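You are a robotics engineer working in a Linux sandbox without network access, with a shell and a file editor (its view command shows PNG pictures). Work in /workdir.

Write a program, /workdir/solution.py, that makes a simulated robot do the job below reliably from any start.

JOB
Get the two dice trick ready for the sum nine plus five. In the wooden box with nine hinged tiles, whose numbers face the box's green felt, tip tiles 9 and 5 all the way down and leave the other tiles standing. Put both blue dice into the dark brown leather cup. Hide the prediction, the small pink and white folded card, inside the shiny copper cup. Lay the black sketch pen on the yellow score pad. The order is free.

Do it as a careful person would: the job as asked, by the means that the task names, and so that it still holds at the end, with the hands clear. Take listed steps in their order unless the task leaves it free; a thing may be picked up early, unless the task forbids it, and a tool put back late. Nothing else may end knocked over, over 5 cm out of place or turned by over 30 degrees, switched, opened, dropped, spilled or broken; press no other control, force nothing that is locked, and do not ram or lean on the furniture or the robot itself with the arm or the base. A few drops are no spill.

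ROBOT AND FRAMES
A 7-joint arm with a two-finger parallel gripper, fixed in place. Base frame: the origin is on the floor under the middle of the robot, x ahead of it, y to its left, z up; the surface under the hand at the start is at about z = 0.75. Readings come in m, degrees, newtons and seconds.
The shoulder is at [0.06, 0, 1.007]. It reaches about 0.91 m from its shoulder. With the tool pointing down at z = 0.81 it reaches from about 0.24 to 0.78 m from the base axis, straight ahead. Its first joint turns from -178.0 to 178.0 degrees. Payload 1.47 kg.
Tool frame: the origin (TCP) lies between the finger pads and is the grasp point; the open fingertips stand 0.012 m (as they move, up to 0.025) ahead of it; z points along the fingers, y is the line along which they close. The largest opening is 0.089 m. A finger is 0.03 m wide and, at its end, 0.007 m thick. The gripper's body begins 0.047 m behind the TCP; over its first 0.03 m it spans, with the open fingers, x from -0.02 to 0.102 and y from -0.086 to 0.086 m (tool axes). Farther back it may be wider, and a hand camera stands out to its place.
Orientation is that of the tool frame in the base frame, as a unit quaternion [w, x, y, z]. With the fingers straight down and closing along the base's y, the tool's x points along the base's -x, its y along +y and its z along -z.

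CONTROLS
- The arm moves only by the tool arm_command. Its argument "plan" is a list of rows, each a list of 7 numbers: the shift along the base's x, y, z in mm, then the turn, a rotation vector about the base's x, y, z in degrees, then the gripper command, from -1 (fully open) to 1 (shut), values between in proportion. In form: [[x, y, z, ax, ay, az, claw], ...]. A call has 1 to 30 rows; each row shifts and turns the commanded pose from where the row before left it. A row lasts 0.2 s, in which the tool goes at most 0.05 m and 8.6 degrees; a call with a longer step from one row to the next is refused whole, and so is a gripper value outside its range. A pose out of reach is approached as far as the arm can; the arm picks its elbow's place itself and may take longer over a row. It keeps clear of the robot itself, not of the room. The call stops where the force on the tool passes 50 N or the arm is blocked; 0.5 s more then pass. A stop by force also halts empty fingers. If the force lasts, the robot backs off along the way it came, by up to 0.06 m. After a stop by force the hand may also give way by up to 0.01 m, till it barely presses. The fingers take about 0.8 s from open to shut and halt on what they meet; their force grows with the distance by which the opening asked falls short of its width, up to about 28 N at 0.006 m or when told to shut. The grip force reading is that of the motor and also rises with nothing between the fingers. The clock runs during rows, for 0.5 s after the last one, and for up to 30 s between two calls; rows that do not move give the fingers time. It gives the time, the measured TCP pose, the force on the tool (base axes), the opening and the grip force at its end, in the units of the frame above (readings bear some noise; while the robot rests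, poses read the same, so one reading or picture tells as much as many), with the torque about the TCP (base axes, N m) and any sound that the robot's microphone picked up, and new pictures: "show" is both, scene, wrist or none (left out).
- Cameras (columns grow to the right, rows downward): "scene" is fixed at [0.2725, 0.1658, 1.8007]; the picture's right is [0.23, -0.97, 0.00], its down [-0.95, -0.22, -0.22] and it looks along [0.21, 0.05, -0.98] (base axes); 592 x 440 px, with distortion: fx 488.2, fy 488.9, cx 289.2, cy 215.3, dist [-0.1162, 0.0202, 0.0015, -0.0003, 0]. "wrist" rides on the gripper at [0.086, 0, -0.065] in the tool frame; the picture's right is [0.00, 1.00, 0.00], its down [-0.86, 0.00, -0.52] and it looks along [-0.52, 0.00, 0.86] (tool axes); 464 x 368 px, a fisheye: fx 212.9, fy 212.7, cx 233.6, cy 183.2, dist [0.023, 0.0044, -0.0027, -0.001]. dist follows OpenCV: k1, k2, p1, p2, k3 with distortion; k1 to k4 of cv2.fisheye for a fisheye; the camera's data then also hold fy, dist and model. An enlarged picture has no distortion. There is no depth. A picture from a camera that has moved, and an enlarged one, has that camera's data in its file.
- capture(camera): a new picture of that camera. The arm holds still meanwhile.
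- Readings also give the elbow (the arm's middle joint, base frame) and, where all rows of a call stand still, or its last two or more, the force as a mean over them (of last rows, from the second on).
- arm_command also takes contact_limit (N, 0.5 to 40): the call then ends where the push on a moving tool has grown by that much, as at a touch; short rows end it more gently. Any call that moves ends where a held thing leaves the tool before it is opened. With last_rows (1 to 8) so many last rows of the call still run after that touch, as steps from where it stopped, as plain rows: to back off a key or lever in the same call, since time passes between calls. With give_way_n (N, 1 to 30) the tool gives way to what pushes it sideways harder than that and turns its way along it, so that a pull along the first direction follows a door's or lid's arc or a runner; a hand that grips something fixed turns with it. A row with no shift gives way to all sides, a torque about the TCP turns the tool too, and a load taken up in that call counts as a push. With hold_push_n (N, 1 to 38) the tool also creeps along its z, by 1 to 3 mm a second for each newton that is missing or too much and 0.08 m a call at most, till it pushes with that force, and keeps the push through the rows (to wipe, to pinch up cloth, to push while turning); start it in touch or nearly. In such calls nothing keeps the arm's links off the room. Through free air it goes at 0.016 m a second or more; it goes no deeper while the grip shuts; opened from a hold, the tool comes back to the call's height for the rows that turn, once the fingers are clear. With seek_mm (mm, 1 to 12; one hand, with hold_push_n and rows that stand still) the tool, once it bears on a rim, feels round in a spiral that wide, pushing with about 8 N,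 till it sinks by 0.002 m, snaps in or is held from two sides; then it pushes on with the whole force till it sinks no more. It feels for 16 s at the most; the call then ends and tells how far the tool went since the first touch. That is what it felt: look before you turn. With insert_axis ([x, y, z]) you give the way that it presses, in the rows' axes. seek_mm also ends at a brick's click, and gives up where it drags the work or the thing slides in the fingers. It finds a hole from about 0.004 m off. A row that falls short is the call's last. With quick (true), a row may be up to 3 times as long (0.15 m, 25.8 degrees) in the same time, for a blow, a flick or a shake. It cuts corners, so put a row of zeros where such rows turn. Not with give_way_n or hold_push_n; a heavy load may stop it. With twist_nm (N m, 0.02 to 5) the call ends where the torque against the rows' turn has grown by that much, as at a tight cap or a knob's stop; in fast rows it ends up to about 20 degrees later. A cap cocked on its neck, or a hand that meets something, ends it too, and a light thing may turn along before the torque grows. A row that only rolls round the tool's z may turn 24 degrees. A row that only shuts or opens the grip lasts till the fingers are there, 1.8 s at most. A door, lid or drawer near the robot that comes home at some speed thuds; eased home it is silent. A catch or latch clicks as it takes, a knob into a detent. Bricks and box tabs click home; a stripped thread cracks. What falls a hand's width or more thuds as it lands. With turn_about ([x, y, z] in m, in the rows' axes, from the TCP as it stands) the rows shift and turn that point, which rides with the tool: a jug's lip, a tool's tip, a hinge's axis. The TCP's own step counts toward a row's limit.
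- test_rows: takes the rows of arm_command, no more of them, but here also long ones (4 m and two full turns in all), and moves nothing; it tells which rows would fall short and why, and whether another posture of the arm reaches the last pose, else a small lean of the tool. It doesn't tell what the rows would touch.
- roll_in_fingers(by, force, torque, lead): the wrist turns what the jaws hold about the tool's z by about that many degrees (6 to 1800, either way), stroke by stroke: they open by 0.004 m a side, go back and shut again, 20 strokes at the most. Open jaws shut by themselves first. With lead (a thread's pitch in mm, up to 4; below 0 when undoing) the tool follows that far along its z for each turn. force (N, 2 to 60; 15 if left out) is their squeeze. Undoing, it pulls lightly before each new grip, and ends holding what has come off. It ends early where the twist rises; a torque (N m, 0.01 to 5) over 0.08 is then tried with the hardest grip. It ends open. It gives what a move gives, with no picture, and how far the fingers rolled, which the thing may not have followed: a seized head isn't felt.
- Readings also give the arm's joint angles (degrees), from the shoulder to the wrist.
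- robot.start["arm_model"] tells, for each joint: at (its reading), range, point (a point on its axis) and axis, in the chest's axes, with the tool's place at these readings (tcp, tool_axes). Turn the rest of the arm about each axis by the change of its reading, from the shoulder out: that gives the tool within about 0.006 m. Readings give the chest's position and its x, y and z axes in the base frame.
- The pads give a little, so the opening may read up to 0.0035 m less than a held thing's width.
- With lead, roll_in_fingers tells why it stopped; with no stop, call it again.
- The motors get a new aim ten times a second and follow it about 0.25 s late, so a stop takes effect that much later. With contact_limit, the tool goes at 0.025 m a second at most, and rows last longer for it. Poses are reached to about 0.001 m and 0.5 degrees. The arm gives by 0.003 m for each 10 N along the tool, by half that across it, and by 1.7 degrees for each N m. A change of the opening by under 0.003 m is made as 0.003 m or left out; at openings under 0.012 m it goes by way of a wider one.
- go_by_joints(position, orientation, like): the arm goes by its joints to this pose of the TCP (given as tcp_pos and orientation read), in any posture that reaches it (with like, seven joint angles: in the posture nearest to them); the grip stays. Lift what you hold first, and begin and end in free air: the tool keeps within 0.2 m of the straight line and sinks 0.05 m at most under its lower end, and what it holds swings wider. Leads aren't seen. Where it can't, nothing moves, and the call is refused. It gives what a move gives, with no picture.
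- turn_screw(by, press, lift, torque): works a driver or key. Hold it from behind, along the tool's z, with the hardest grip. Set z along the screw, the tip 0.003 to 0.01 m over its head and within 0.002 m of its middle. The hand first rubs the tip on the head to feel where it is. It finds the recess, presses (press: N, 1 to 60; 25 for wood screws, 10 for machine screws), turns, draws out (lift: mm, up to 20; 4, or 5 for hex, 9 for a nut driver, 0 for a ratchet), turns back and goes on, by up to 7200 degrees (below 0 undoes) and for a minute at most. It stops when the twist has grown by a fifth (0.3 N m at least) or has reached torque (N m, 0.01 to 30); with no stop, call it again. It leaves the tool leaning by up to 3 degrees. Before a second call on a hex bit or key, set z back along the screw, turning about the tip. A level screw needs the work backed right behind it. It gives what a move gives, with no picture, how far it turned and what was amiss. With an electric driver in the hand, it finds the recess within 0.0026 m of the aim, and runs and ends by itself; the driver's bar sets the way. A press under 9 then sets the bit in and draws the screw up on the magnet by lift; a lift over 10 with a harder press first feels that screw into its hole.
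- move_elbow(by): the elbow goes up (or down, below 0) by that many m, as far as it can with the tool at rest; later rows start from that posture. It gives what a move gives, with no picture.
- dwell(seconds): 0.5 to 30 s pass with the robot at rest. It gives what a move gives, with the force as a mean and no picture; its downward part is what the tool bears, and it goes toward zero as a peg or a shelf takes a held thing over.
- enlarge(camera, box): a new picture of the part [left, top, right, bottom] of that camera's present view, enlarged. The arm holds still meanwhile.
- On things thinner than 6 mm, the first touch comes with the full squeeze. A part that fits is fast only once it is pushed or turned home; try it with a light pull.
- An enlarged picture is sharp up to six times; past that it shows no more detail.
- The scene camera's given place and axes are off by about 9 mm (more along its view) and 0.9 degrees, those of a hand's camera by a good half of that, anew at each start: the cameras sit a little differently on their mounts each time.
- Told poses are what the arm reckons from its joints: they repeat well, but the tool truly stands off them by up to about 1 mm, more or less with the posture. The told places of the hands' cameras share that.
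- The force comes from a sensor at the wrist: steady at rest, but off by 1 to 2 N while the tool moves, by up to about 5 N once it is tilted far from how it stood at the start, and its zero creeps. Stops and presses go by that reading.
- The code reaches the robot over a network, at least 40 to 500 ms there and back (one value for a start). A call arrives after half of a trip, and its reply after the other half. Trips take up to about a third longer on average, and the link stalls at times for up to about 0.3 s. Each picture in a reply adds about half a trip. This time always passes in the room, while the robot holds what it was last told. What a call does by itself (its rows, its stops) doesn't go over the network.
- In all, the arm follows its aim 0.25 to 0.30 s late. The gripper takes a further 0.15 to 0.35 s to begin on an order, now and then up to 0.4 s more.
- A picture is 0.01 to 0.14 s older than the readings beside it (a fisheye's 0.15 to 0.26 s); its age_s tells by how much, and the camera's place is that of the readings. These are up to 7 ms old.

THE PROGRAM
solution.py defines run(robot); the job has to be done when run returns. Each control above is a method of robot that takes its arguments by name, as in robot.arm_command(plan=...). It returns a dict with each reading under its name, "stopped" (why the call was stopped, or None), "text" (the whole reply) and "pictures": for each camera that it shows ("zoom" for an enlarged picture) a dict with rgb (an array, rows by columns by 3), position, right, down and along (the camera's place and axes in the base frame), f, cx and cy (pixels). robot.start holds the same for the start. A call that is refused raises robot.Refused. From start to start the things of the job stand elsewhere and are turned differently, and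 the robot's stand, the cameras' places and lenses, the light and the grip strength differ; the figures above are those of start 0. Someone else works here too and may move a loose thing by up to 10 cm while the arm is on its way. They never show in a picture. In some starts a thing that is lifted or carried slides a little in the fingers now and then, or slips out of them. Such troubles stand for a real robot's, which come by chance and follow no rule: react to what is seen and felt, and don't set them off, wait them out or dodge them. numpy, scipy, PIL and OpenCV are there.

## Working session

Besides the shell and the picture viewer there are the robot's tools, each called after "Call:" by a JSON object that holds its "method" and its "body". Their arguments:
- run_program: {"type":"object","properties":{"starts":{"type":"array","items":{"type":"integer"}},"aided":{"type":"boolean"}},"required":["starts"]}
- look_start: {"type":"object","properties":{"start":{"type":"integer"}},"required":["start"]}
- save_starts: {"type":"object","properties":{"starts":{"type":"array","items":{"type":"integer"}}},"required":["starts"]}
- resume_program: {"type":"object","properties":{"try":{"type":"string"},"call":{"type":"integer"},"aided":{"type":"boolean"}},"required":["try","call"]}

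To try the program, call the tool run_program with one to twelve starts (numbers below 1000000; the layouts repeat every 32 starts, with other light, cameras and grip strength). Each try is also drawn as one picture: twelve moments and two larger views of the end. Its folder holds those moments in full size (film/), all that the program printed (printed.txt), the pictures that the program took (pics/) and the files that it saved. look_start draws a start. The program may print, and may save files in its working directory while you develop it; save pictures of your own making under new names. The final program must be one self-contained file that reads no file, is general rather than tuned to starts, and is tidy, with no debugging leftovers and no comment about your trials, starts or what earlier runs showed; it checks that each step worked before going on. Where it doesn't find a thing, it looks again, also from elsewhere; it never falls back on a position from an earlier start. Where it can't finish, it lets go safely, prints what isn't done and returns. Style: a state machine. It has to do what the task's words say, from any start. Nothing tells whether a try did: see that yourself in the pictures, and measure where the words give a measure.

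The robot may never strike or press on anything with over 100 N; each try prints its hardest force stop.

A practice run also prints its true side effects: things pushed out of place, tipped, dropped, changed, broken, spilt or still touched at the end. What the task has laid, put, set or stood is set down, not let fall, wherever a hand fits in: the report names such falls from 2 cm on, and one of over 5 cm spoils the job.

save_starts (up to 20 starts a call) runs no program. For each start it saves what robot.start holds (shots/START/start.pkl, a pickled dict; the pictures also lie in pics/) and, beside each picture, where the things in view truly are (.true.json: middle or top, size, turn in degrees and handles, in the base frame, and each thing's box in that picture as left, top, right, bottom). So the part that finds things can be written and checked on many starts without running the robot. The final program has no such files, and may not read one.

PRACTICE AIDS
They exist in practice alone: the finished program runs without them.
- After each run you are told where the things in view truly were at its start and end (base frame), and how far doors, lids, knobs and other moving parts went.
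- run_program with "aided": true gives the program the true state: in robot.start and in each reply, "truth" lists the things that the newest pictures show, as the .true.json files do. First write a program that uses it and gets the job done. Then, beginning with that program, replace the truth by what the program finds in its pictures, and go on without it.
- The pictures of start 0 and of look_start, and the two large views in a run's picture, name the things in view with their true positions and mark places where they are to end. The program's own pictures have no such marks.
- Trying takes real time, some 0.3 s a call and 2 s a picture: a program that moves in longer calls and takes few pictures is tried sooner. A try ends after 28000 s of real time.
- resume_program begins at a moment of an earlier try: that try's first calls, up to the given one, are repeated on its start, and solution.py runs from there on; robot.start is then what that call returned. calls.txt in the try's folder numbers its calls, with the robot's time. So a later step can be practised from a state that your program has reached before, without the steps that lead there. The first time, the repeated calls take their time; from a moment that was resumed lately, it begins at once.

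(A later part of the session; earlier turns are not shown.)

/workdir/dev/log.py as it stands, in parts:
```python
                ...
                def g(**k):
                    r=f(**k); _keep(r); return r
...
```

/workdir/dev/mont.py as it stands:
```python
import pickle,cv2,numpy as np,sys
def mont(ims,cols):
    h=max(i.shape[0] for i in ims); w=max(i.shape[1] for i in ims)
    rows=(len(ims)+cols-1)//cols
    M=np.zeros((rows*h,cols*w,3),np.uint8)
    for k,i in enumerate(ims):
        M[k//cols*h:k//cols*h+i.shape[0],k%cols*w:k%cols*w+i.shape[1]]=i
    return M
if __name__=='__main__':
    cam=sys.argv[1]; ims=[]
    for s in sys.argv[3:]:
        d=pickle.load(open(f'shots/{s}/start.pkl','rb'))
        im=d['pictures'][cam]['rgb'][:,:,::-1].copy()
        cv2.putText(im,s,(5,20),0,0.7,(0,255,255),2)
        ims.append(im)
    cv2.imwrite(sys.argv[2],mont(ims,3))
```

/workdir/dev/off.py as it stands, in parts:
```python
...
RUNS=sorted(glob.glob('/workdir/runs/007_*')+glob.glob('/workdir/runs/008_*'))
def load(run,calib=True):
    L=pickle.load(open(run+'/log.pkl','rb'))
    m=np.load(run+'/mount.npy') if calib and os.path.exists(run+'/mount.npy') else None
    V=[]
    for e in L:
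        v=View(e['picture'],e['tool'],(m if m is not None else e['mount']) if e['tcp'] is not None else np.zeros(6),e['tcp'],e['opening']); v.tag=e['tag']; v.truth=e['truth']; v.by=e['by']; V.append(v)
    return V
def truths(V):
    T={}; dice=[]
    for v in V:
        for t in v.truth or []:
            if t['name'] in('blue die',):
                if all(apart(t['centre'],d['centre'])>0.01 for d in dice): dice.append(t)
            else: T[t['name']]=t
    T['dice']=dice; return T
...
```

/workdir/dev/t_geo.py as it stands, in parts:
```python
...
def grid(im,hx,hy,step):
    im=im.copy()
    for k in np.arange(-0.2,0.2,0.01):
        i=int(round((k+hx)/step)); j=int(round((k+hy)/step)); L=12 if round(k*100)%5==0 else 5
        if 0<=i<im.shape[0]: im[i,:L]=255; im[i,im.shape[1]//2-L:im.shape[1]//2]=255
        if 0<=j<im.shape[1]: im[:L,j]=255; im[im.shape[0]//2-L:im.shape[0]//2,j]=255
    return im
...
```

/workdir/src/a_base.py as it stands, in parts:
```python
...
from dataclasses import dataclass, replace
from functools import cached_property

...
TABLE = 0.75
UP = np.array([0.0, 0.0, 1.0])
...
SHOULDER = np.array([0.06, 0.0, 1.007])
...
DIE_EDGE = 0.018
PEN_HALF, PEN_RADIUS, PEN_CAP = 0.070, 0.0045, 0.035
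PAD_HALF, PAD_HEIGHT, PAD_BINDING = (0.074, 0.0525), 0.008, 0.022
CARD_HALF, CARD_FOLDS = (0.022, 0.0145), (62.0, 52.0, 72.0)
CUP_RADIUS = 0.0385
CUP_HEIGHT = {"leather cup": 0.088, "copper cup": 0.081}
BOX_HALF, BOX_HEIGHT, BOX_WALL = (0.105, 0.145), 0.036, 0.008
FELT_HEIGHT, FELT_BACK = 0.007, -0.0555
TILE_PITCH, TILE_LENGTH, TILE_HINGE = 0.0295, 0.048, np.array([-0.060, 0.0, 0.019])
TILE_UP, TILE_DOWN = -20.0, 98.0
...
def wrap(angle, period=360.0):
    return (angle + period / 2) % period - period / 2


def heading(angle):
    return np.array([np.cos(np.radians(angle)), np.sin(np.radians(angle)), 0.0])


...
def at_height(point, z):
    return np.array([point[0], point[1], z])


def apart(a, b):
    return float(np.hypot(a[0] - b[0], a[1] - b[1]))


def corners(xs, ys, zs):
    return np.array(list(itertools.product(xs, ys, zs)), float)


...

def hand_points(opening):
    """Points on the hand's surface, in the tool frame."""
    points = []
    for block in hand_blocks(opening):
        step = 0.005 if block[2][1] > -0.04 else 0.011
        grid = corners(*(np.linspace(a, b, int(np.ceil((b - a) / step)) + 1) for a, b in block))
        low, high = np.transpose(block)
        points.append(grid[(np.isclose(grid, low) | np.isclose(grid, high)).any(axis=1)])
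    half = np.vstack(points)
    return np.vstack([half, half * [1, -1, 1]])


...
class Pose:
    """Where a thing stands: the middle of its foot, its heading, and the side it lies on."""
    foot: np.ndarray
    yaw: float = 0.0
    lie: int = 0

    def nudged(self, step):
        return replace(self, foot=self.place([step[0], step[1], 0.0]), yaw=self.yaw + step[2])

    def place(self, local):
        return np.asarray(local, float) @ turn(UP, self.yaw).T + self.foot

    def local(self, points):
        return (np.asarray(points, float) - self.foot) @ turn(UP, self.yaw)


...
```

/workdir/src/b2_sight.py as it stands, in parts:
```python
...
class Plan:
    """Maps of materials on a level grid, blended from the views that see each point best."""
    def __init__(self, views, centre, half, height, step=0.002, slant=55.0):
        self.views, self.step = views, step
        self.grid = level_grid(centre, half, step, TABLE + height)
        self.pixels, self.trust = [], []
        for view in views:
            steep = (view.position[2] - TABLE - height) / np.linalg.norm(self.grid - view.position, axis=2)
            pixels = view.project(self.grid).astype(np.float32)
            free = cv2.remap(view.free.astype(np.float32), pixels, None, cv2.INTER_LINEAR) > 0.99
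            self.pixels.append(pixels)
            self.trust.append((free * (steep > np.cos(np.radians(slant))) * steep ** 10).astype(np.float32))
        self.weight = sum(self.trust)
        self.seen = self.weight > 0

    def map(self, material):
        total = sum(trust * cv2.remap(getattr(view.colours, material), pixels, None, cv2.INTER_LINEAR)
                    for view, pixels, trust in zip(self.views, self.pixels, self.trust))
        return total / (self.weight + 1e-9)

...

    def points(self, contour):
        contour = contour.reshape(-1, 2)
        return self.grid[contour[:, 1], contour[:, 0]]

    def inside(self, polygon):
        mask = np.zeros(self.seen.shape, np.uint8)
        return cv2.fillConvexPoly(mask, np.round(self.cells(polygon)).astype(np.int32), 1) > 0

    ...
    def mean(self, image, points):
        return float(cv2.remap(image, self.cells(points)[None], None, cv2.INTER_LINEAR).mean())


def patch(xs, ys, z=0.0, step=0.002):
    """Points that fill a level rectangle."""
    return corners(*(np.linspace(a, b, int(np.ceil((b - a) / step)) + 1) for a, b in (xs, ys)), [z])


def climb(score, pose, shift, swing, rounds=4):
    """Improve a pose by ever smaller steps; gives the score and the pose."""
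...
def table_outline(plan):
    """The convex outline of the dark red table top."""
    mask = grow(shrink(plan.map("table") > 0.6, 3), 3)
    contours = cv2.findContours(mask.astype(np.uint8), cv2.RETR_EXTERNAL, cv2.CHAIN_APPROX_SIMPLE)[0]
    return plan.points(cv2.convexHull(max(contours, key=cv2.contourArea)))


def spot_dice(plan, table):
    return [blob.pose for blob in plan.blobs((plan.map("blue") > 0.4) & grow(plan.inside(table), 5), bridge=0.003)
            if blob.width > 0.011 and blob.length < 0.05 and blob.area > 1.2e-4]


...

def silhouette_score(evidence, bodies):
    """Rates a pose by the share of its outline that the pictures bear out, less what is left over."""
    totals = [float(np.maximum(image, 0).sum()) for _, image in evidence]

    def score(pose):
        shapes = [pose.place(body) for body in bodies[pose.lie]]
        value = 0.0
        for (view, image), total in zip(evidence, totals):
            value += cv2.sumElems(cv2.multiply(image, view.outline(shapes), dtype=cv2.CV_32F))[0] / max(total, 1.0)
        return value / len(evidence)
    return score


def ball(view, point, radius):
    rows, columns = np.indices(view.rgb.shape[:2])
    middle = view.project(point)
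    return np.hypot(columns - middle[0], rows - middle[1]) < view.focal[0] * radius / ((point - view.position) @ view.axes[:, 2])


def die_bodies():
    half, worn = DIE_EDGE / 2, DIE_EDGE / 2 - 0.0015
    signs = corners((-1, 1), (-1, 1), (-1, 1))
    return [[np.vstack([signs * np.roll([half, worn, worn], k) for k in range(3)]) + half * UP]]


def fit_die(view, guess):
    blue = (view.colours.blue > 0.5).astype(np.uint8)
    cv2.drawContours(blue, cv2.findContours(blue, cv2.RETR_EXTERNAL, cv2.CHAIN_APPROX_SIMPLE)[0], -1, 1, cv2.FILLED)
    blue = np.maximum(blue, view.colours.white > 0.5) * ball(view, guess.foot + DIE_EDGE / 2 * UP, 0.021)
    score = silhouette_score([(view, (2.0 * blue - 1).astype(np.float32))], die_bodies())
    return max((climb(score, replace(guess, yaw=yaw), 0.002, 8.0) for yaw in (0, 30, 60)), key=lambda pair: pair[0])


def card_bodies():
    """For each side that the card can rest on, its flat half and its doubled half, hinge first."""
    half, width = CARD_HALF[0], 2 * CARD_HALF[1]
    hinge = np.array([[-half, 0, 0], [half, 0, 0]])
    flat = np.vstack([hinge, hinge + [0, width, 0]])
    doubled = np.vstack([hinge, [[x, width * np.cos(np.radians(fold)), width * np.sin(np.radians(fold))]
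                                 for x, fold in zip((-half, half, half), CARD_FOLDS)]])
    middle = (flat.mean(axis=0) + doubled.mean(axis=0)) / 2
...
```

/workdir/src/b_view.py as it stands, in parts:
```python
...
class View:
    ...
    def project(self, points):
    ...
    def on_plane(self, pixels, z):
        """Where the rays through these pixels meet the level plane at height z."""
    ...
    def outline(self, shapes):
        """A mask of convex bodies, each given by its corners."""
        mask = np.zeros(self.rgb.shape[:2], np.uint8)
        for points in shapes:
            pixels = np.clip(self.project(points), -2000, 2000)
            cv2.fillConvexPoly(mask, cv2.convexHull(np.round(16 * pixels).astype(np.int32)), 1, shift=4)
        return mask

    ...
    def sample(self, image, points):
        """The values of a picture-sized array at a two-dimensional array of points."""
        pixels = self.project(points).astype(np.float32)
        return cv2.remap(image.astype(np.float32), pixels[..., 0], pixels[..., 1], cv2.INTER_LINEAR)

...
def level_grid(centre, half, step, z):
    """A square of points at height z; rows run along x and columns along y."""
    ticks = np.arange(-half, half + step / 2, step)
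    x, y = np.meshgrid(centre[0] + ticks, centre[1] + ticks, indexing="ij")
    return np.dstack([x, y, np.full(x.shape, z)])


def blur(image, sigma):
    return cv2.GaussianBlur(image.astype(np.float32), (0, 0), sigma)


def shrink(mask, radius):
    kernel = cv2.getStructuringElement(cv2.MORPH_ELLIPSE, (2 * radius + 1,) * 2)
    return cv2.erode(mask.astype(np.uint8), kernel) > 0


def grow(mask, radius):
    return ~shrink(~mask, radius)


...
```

View /workdir/tmp/a.png

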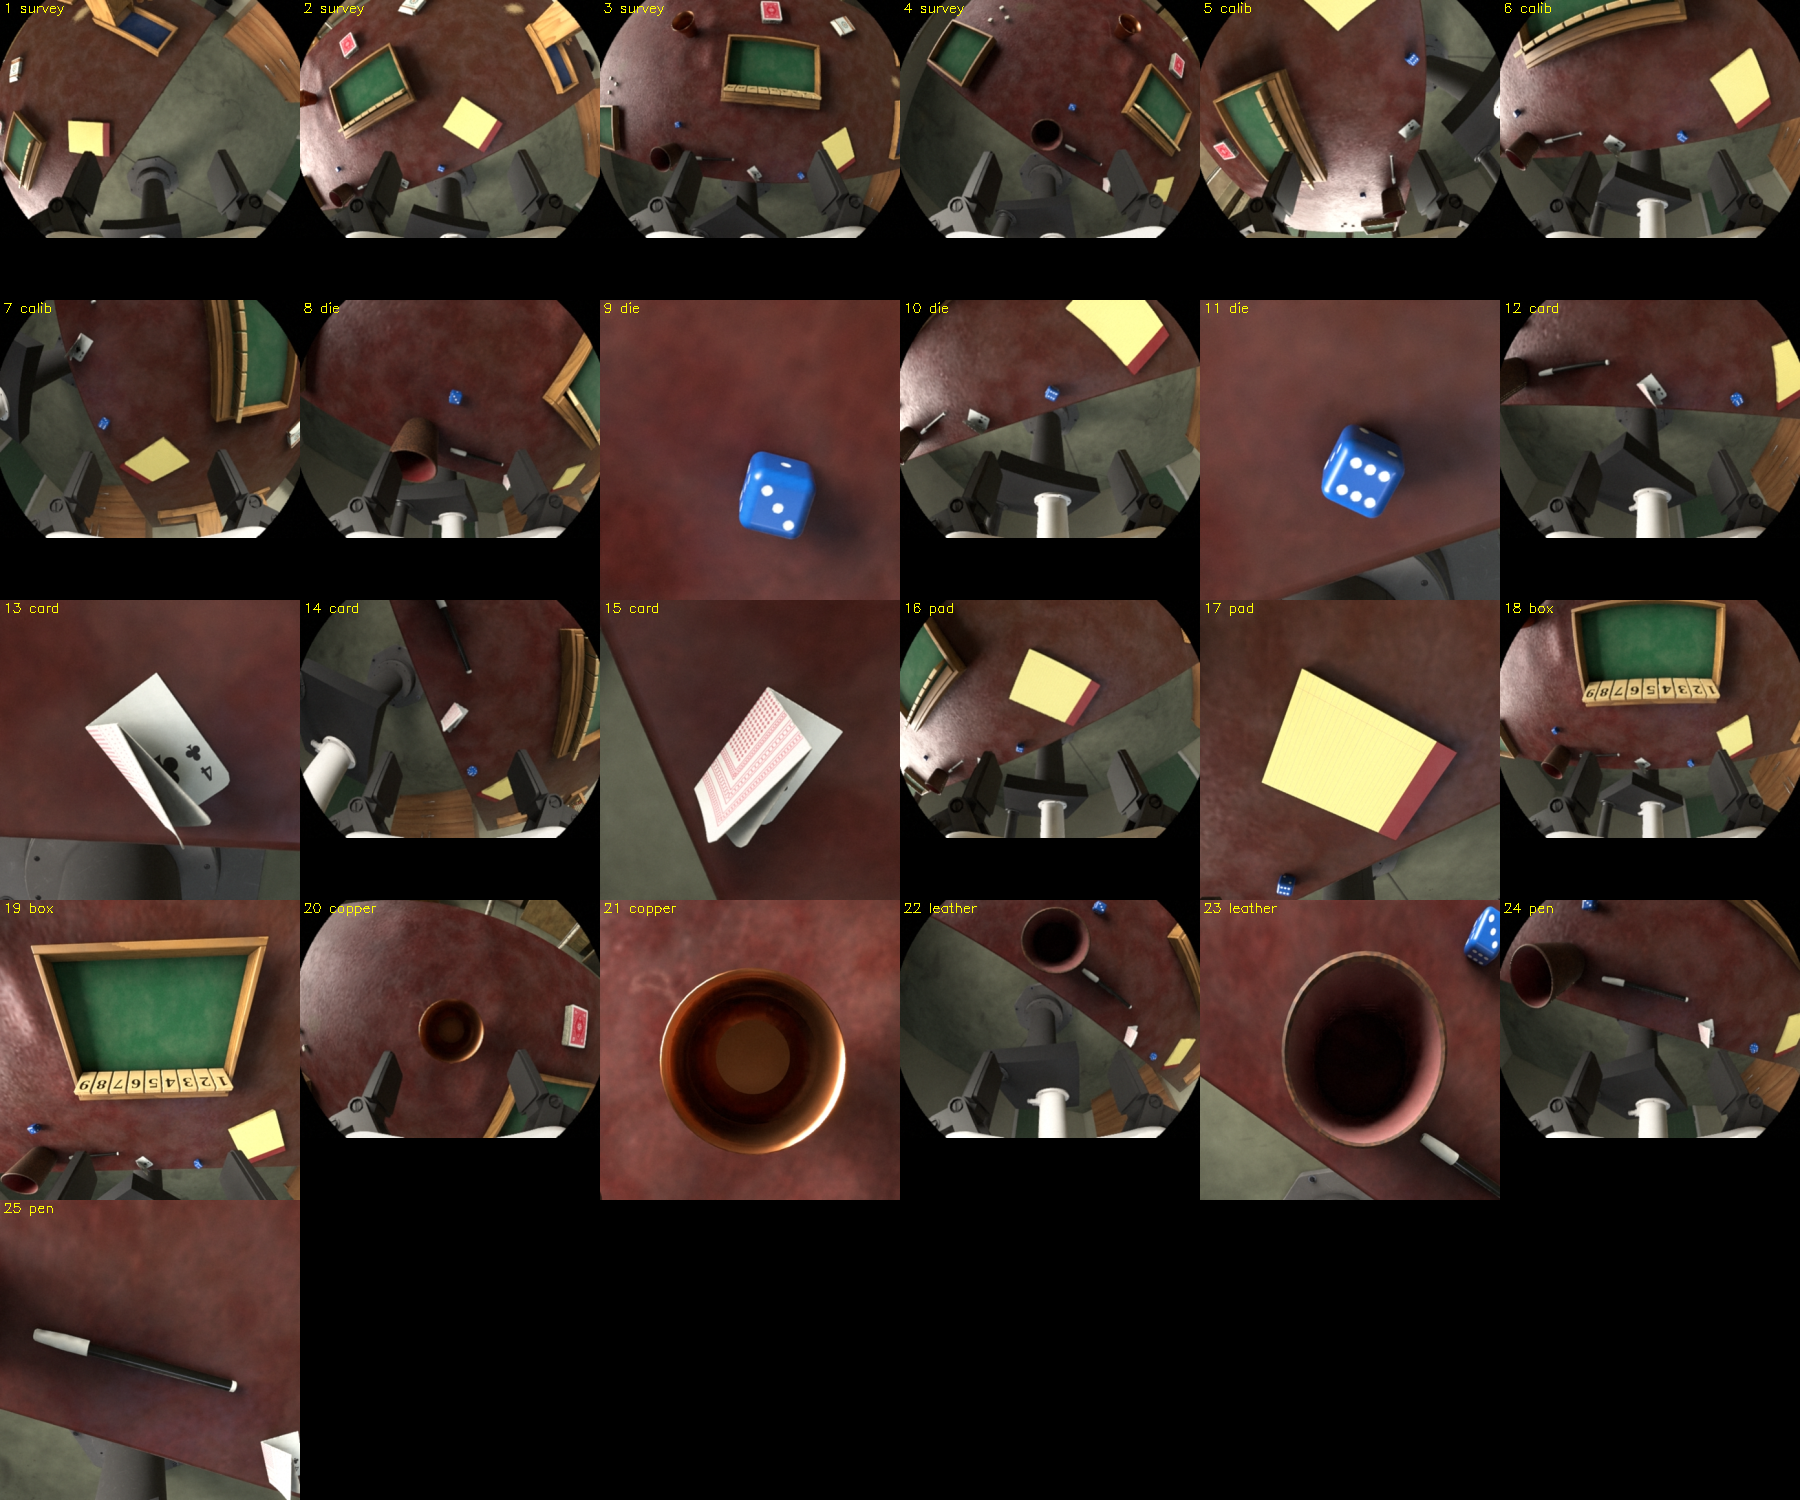

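```bash
cd /workdir && cp src/b2_sight.py tmp/b2_old.py && python3 - <<'E'
s=open('src/b2_sight.py').read()
a=s.index('def spot_dice'); 
head=s[:a]
head=head.replace('''        self.views, self.step = views, step
''','''        self.views, self.centre, self.half, self.step = views, centre, half, step
''').replace('''    def points(self, contour):''','''    def best_view(self, point):
        return self.views[int(np.argmax([self.mean(trust, [point]) for trust in self.trust]))]

    def points(self, contour):''')
body='''def silhouette_score(evidence, bodies):
    """Rates a pose by the share of its outline that the pictures bear out, less what is left over."""
    totals = [float(np.maximum(image, 0).sum()) for _, image in evidence]

    def score(pose):
        shapes = [pose.place(body) for body in bodies[pose.lie]]
        value = 0.0
        for (view, image), total in zip(evidence, totals):
            value += cv2.sumElems(cv2.multiply(image, view.outline(shapes), dtype=cv2.CV_32F))[0] / max(total, 1.0)
        return value / len(evidence)
    return score


def ball(view, point, radius):
    """The pixels that a ball round a point would cover."""
    rows, columns = np.indices(view.rgb.shape[:2])
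    middle, depth = view.project(point), (point - view.position) @ view.axes[:, 2]
    return np.hypot(columns - middle[0], rows - middle[1]) < view.focal[0] * radius / depth


def best_fit(fits):
    return max(fits, key=lambda fit: fit[0])


def ranked(fits, least):
    return [pose for value, pose in sorted(fits, key=lambda fit: -fit[0]) if value > least]


# Each kind of thing has a `spot` function, which lists likely places on a plan, and a
# `fit` function, which measures it in close views and gives a score with the pose.

def spot_dice(plan, table):
    return [blob.pose for blob in plan.blobs((plan.map("blue") > 0.4) & grow(plan.inside(table), 5), bridge=0.003)
            if blob.width > 0.011 and blob.length < 0.05 and blob.area > 1.2e-4]


def die_body():
    half, worn = DIE_EDGE / 2, DIE_EDGE / 2 - 0.0015
    signs = corners((-1, 1), (-1, 1), (-1, 1))
    return np.vstack([signs * np.roll([half, worn, worn], k) for k in range(3)]) + half * UP


def fit_die(views, guess, table):
    evidence = []
    for view in views:
        blue = (view.colours.blue > 0.5).astype(np.uint8)
        cv2.drawContours(blue, cv2.findContours(blue, cv2.RETR_EXTERNAL, cv2.CHAIN_APPROX_SIMPLE)[0], -1, 1, cv2.FILLED)
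        blue = blue * ball(view, guess.foot + DIE_EDGE / 2 * UP, 0.021)
        evidence.append((view, (2.0 * blue - 1).astype(np.float32) * view.free))
    score = silhouette_score(evidence, [[die_body()]])
    return best_fit(climb(score, guess.nudged([0, 0, swing]), 0.002, 8.0) for swing in (0, 30, -30))


def pen_score(plan):
    """Rates a pen's pose by its white cap and its black barrel against what lies beside them."""
    white, glow = plan.map("white"), plan.map("glow")
    cap = patch((PEN_HALF - PEN_CAP + 0.002, PEN_HALF - 0.002), (-0.003, 0.003))
    barrel = patch((0.007 - PEN_HALF, PEN_HALF - PEN_CAP - 0.003), (-0.002, 0.002))
    beside = np.array([0.0, 0.011, 0.0])

    def score(pose):
        cap_contrast = plan.mean(white, pose.place(cap)) - plan.mean(white, pose.place([*(cap + beside), *(cap - beside)]))
        flanks = min(plan.mean(glow, pose.place(barrel + side * beside)) for side in (1, -1))
        barrel_contrast = flanks - plan.mean(glow, pose.place(barrel))
        return float(np.sqrt(max(cap_contrast, 0.0) * max(barrel_contrast, 0.0)))
    return score


def spot_pen(plan, table):
    score, fits = pen_score(plan), []
    for blob in plan.blobs((plan.map("white") > 0.4) & grow(plan.inside(table), 5), pare=0.002):
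        if 0.018 < blob.length < 0.065 and blob.width < 0.024:
            guesses = [Pose(blob.pose.foot - (PEN_HALF - PEN_CAP / 2) * heading(yaw), yaw) for yaw in range(0, 360, 4)]
            fits.append(climb(score, max(guesses, key=score), 0.002, 2.0))
    return ranked(fits, 0.25)


def fit_pen(views, guess, table):
    plan = Plan(views, guess.foot, 0.1, guess.foot[2] - TABLE + PEN_RADIUS, 0.0005, slant=70)
    return climb(pen_score(plan), guess, 0.002, 2.0)


def spot_card(plan, table):
    mask = (plan.map("pale") > 0.5) & shrink(plan.inside(table), 2)
    white, middle = plan.map("white"), patch((-0.01, 0.01), (-0.006, 0.006))
    return ranked([(plan.mean(white, blob.pose.place(middle)) - abs(np.log(blob.area / 1.4e-3)), replace(blob.pose, lie=None))
                   for blob in plan.blobs(mask, bridge=0.002, pare=0.002)
                   if 0.028 < blob.length < 0.075 and 0.017 < blob.width < 0.058], -1.2)


@cache
def card_bodies():
    """For each side that the card can rest on, its flat half and its doubled half, hinge first."""
    half, width = CARD_HALF[0], 2 * CARD_HALF[1]
    hinge = np.array([[-half, 0, 0], [half, 0, 0]])
    flat = np.vstack([hinge, hinge + [0, width, 0]])
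    doubled = np.vstack([hinge, [[x, width * np.cos(np.radians(fold)), width * np.sin(np.radians(fold))]
                                 for x, fold in zip((-half, half, half), CARD_FOLDS)]])
    middle = (flat.mean(axis=0) + doubled.mean(axis=0)) / 2
    sides = [-UP]
    for normal in ConvexHull(np.vstack([flat, doubled])).equations[:, :3]:
        if all(normal @ side < 0.9 for side in sides):
            sides.append(normal)
    lies = []
    for side in sides:
        tumble = Rotation.align_vectors([-UP], [side])[0]
        halves = [tumble.apply(part - middle) for part in (flat, doubled)]
        lies.append([part - UP * np.vstack(halves)[:, 2].min() for part in halves])
    return lies


def fit_card(views, guess, table):
    """Tries every lie and heading, unless the guess already has them."""
    evidence = []
    for view in views:
        rows, columns = np.indices(view.rgb.shape[:2])
        colours = view.colours
        pale = cv2.morphologyEx(colours.pale, cv2.MORPH_CLOSE, np.ones((5, 5), np.uint8))
        plan = Plan([view], guess.foot, 0.1, 0.0)
        cells = plan.cells(view.on_plane(np.dstack([columns, rows]), TABLE))
        over_table = cv2.remap(shrink(plan.inside(table), 3).astype(np.uint8), cells, None, cv2.INTER_NEAREST)
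        backdrop = np.maximum.reduce([colours.table, colours.yellow, colours.felt]) * (1 - pale)
        near = ball(view, guess.foot + 0.01 * UP, 0.042)
        evidence.append((view, (pale * over_table * near - backdrop).astype(np.float32) * view.free))
    score = silhouette_score(evidence, card_bodies())
    guesses = [guess]
    if guess.lie is None:
        guesses = ranked([climb(score, Pose(guess.foot, yaw, lie), 0.004, 12.0, rounds=1)
                          for lie in range(len(card_bodies())) for yaw in range(0, 360, 45)], -np.inf)[:5]
    return best_fit(climb(score, pose, 0.002, 6.0, rounds=3) for pose in guesses)


def spot_pad(plan, table):
    """The pad's x points to its red binding."""
    found, redness = [], plan.map("glow") - 0.5 * plan.map("light")
    sheet = PAD_HALF[0] - PAD_BINDING / 2
    binding = patch((sheet + 0.006, sheet + PAD_BINDING - 0.006), (-0.04, 0.04))
    for blob in plan.blobs((plan.map("yellow") > 0.5) & grow(plan.inside(table), 10), bridge=0.008, pare=0.008):
        if 0.11 < blob.length < 0.145 and 0.09 < blob.width < 0.122:
            ends = [blob.pose.nudged([0, 0, flip]) for flip in (0, 180)]
            found.append(max(ends, key=lambda pose: plan.mean(redness, pose.place(binding))).nudged([PAD_BINDING / 2, 0, 0]))
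    return found


def fit_rectangle(view, guess, material, height, xs, side):
    """Fit a level rectangle of one material by the contrast across its edges."""
    plan = Plan([view], guess.foot, side + 0.09, height, 0.001, slant=70)
    image = ((plan.map(material) - 0.5) * plan.seen).astype(np.float32)

    def edges(near, far):
        across, flank = (0.01 - side, side - 0.01), patch((xs[0] + 0.01, xs[1] - 0.01), (side + near, side + far))
        return np.vstack([patch((xs[0] - far, xs[0] - near), across), patch((xs[1] + near, xs[1] + far), across),
                          flank, flank * [1, -1, 1]])

    value, pose = 0.0, guess
    for width in (0.016, 0.004):
        within, without = edges(-width, 0.0), edges(0.0, width)
        value, pose = climb(lambda p: plan.mean(image, p.place(within)) - plan.mean(image, p.place(without)),
                            pose, width / 4, 1.0)
    return value, pose


def fit_pad(views, guess, table):
    return fit_rectangle(views[-1], guess, "yellow", PAD_HEIGHT, (-PAD_HALF[0], PAD_HALF[0] - PAD_BINDING), PAD_HALF[1])


def spot_box(plan, table):
    """The box is the long felt tray; the tiles stand on the side with the broad band of wood."""
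    fits, wood = [], plan.map("wood")
    band = patch((-BOX_HALF[0] + 0.01, FELT_X[0] - 0.01), (-0.12, 0.12), step=0.005)
    for blob in plan.blobs((plan.map("felt") > 0.5) & plan.inside(table), bridge=0.02, pare=0.008):
        if 0.24 < blob.length < 0.3 and 0.105 < blob.width < 0.18:
            sides = [blob.pose.nudged([0, 0, side]).nudged([-np.mean(FELT_X), 0, 0]) for side in (90, -90)]
            fits.append(best_fit((plan.mean(wood, pose.place(band)), pose) for pose in sides))
    return ranked(fits, 0.4)


def fit_box(views, guess, table):
    return fit_rectangle(views[-1], guess, "felt", FELT_HEIGHT, FELT_X, FELT_SIDE)


def tile_point(number, angle, out):
    """A point of a tile's middle line in the box's frame; from the felt, the numbers rise to the right."""
    return TILE_HINGE + [out * np.sin(np.radians(angle)), (number - 5) * TILE_PITCH, out * np.cos(np.radians(angle))]


def tile_states(view, box):
    """A tile that is down hides the felt before its hinge for its whole length."""
    def hidden(number, near, far):
        points = [tile_point(number, TILE_DOWN, out) + [0, across, 0.003]
                  for out in np.linspace(near, far, 4) for across in (-0.005, 0, 0.005)]
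        return view.sample(view.colours.felt, box.place(points)[None]).mean() < 0.5

    return {number: "down" if hidden(number, TILE_LENGTH - 0.008, TILE_LENGTH - 0.003)
            else "leaning" if hidden(number, 0.014, 0.02) else "up" for number in range(1, 10)}


def spot_cup(name, plan, table):
    """The copper cup shows by its colour, the leather cup by its dark red hollow, and both by a round rim."""
    plan = Plan(plan.views, plan.centre, plan.half, 0.07)
    copper = plan.map("copper")
    if name == "copper cup":
        mask, least = copper > 0.4, 1.2e-3
    else:
        mask, least = (plan.map("hollow") > 0.5) & (blur(copper, 0.015 / plan.step) < 0.2), 3e-4
    blobs = [blob for blob in plan.blobs(mask & grow(plan.inside(table), 10), bridge=0.004, pare=0.004)
             if blob.area > least and blob.length < 0.17]
    return ranked([fit_cup(name, [plan.best_view(blob.pose.foot)], blob.pose, table) for blob in blobs], 0.0)


def fit_cup(name, views, guess, table):
    """The rim is the circle along which the edges run round; the hollow tells which cup it is."""
    view, step = views[-1], 0.0005
    plan = Plan([view], guess.foot, CUP_RADIUS + 0.045, CUP_HEIGHT[name], step, slant=70)
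    tone = cv2.remap(view.colours.tone, plan.pixels[0], None, cv2.INTER_LINEAR)
    dx, dy = (cv2.Sobel(blur(tone, 1.0), cv2.CV_32F, *order) / 8 for order in ((0, 1), (1, 0)))
    share = shrink(plan.seen, 3) / ((dx * dx + dy * dy).sum(axis=2) + 0.03 ** 2)
    fields = (dx * dx - dy * dy).sum(axis=2) * share, (2 * dx * dy).sum(axis=2) * share
    x, y, _ = np.moveaxis(level_grid([0, 0], CUP_RADIUS + 0.002, step, 0), 2, 0)
    ring = np.clip(1 - np.abs(np.hypot(x, y) - CUP_RADIUS + 0.0012) / 0.0025, 0, 1)
    twice = 2 * np.arctan2(y, x)
    score = sum(cv2.filter2D(field, -1, (ring * wave / ring.sum()).astype(np.float32), borderType=cv2.BORDER_CONSTANT)
                for field, wave in zip(fields, (np.cos(twice), np.sin(twice))))
    best = np.unravel_index(score.argmax(), score.shape)
    hollow = plan.seen & (np.linalg.norm(plan.grid - plan.grid[best], axis=2) < CUP_RADIUS - 0.004)
    coppery = (plan.map("copper") * hollow).sum() > 0.25 * hollow.sum()
    print('   cup',name,'%.2f copper %.2f'%(score[best],(plan.map("copper") * hollow).sum()/max(1,hollow.sum())),np.round(plan.grid[best],3))
    return float(score[best]) * (coppery == (name == "copper cup")), Pose(at_height(plan.grid[best], TABLE))
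'''
open('src/b2_sight.py','w').write(head+body)
s=open('src/a_base.py').read()
s=s.replace('from functools import cached_property','from enum import Enum, auto\nfrom functools import cache, cached_property, partial')
s=s.replace('''BOX_HALF, BOX_HEIGHT, BOX_WALL = (0.105, 0.145), 0.036, 0.008
FELT_HEIGHT, FELT_BACK = 0.007, -0.0555
''','''BOX_HALF, BOX_HEIGHT = (0.105, 0.145), 0.036
FELT_X, FELT_SIDE, FELT_HEIGHT = (-0.0555, 0.097), 0.137, 0.007
''')
s=s.replace('def hand_points(opening):','@cache\ndef hand_points(opening):')
s=s.replace('''    lie: int = 0
''','''    lie: int | None = 0
''')
open('src/a_base.py','w').write(s)
E
python3 --version
cat > dev/t_det.py <<'E'
from off import *
def err(p,t,yaw=None,per=360):
    if p is None: return 'MISSING'
    return f"({1000*(p.foot[0]-t[0]):.1f},{1000*(p.foot[1]-t[1]):.1f}"+(f",{wrap(p.yaw-yaw,per):.1f}d)" if yaw is not None else ")")
def first(l): return l[0] if l else None
for r in RUNS:
    V=load(r); T=truths(V); vs=[v for v in V if v.tag in('survey','calib')]; t0=time.process_time()
    c=SHOULDER+0.5*heading(35)
    low=Plan(vs,c,0.7,0.008); tab=table_outline(Plan(vs,c,0.7,0.0,0.004))
    dice=spot_dice(low,tab); pen=spot_pen(low,tab); card=spot_card(low,tab); pad=spot_pad(low,tab); box=spot_box(low,tab)
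    le=spot_cup('leather cup',low,tab); co=spot_cup('copper cup',low,tab)
    tp=T['black sketch pen']; tpen=np.array(tp['centre'])+0.0055*heading(140); tb=np.array(T['number five tile']['pivot'])+0.06*heading(45)
    print(r[-7:],'n',[len(x) for x in(dice,pen,card,pad,box,le,co)],'t %.1f'%(time.process_time()-t0),'le',err(first(le),T['dice cup']['centre']),'co',err(first(co),T['conjuring cup']['centre']))
    Z=lambda tag:[v for v in V if v.tag==tag and not v.fisheye]; W=lambda tag:[v for v in V if v.tag==tag and v.fisheye]
    o=[]
    for v,t in zip(Z('die'),T['dice']):
        s,p=fit_die([v],min(dice,key=lambda d:apart(d.foot,t['centre'])),tab); o.append('die %.2f '%s+err(p,t['centre'],t['yaw'],90))
    for tag,n,g in(('leather','dice cup',le),('copper','conjuring cup',co)):
        s,p=fit_cup(tag+' cup',Z(tag),g[0],tab); o.append(tag+' %.2f '%s+err(p,T[n]['centre']))
    s,p=fit_box(W('box'),box[0],tab); o.append('box %.2f '%s+err(p,tb,45)+''.join(x[0] for x in tile_states(W('box')[0],p).values()))
    s,p=fit_pad(Z('pad'),pad[0],tab); o.append('pad %.2f'%s+err(p,T['score pad']['centre'],T['score pad']['yaw']+90))
    print('  fine',' '.join(o))
E
cd dev && python3 t_det.py
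```

```text
Python 3.13.15
   cup leather cup 0.70 copper 0.00 [0.332 0.503 0.838]
   cup copper cup 0.75 copper 0.85 [0.559 0.694 0.831]
start47 n [2, 1, 2, 1, 1, 1, 1] t 1.6 le (1.6,1.8) co (4.8,-0.3)
   cup leather cup 0.79 copper 0.00 [0.332 0.499 0.838]
   cup copper cup 0.92 copper 0.80 [0.556 0.693 0.831]
  fine die 0.91 (0.9,-2.6,1.0d) die 0.89 (-0.0,-2.8,-2.0d) leather 0.79 (2.1,-1.7) copper 0.92 (2.3,-0.8) box 0.48 (1.3,-2.8,0.4d)uuuuuuuuu pad 0.69(0.2,-2.4,0.2d)
   cup leather cup 0.31 copper 0.08 [0.014 0.723 0.838]
   cup leather cup 0.86 copper 0.00 [0.133 0.495 0.838]
   cup copper cup 0.67 copper 0.86 [0.445 0.782 0.831]
start34 n [2, 1, 2, 1, 1, 2, 1] t 1.4 le (0.1,-4.2) co (1.5,-0.2)
   cup leather cup 0.85 copper 0.00 [0.133 0.496 0.838]
   cup copper cup 0.89 copper 0.77 [0.444 0.778 0.831]
  fine die 0.91 (-0.9,-1.9,4.4d) die 0.91 (-2.2,-2.0,1.0d) leather 0.85 (0.1,-2.7) copper 0.89 (-0.0,-3.7) box 0.55 (-1.9,-2.2,0.0d)uuuuuuuuu pad 0.69(-0.8,-1.7,-0.1d)
   cup leather cup 0.63 copper 0.00 [0.339 0.384 0.838]
   cup leather cup 0.28 copper 0.00 [-0.021  0.716  0.838]
   cup copper cup 0.78 copper 0.80 [0.181 0.757 0.831]
start37 n [2, 1, 2, 1, 1, 2, 1] t 1.4 le (-0.9,-3.2) co (0.5,-5.1)
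   cup leather cup 0.81 copper 0.00 [0.341 0.386 0.838]
   cup copper cup 0.90 copper 0.83 [0.18  0.761 0.831]
  fine die 0.93 (-0.6,-1.4,2.0d) die 0.91 (-0.6,-2.0,2.0d) leather 0.81 (1.1,-0.7) copper 0.90 (-0.5,-1.1) box 0.61 (-1.3,-2.0,-0.1d)uuuuuuuuu pad 0.62(-0.5,-1.6,-0.3d)
   cup leather cup 0.54 copper 0.00 [0.391 0.365 0.838]
   cup copper cup 0.71 copper 0.82 [0.498 0.716 0.831]
start40 n [2, 1, 2, 1, 1, 1, 1] t 1.5 le (-0.4,-0.7) co (2.1,1.8)
   cup leather cup 0.79 copper 0.00 [0.391 0.366 0.838]
   cup copper cup 0.92 copper 0.83 [0.495 0.714 0.831]
  fine die 0.89 (-1.2,0.2,-3.6d) die 0.93 (-1.1,-0.2,-1.0d) leather 0.79 (-0.4,0.3) copper 0.92 (-1.4,-0.2) box 0.46 (-1.4,1.2,0.6d)uuuuuuuuu pad 0.69(-1.9,-0.1,0.0d)
   cup leather cup 0.77 copper 0.00 [0.257 0.609 0.838]
   cup copper cup 0.72 copper 0.81 [0.256 0.816 0.831]
start42 n [2, 1, 3, 1, 1, 1, 1] t 1.3 le (2.9,1.8) co (2.1,1.8)
   cup leather cup 0.82 copper 0.00 [0.255 0.607 0.838]
   cup copper cup 0.91 copper 0.75 [0.255 0.814 0.831]
  fine die 0.92 (0.3,0.7,1.7d) die 0.94 (0.2,0.2,0.4d) leather 0.82 (0.9,0.3) copper 0.91 (0.6,0.3) box 0.59 (-0.8,-0.2,-0.0d)uuuuuuuuu pad 0.69(0.0,0.9,0.3d)
   cup leather cup 0.21 copper 0.00 [0.088 0.512 0.838]
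   cup leather cup 0.83 copper 0.00 [0.458 0.296 0.838]
   cup leather cup 0.79 copper 0.00 [0.457 0.296 0.838]
   cup copper cup 0.71 copper 0.82 [0.546 0.65  0.831]
start53 n [2, 1, 1, 1, 1, 3, 1] t 1.6 le (2.6,-0.7) co (2.6,1.2)
   cup leather cup 0.83 copper 0.00 [0.457 0.297 0.838]
   cup copper cup 0.90 copper 0.86 [0.543 0.649 0.831]
  fine die 0.87 (1.2,-0.8,-0.6d) die 0.88 (1.5,-0.5,0.0d) leather 0.83 (1.6,-0.2) copper 0.90 (0.1,0.2) box 0.46 (1.0,-0.8,0.4d)uuuuuuuuu pad 0.69(1.2,-1.1,0.2d)
   cup leather cup 0.61 copper 0.00 [0.258 0.565 0.838]
   cup copper cup 0.77 copper 0.98 [0.405 0.581 0.831]
start54 n [2, 1, 1, 1, 1, 1, 1] t 1.5 le (2.3,0.7) co (1.1,-4.2)
   cup leather cup 0.79 copper 0.01 [0.258 0.563 0.838]
   cup copper cup 0.92 copper 0.94 [0.404 0.584 0.831]
  fine die 0.86 (0.7,-1.2,-1.0d) die 0.92 (0.1,-1.5,1.0d) leather 0.79 (1.8,-0.8) copper 0.92 (-0.4,-0.7) box 0.45 (-0.3,-0.0,0.8d)uuuuuuuuu pad 0.69(0.7,-2.5,-0.3d)
   cup leather cup 0.67 copper 0.00 [0.396 0.404 0.838]
   cup copper cup 0.70 copper 0.85 [0.465 0.688 0.831]
start59 n [2, 1, 4, 1, 1, 1, 1] t 1.4 le (-3.2,3.7) co (1.1,2.8)
   cup leather cup 0.79 copper 0.00 [0.399 0.401 0.838]
   cup copper cup 0.92 copper 0.87 [0.463 0.686 0.831]
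  fine die 0.85 (-1.7,-0.2,-3.0d) die 0.82 (-2.2,-0.2,1.0d) leather 0.79 (-0.2,1.2) copper 0.92 (-1.4,0.8) box 0.58 (-2.7,-0.5,-0.0d)uuuuuuuuu pad 0.69(-3.0,-1.7,0.2d)
```

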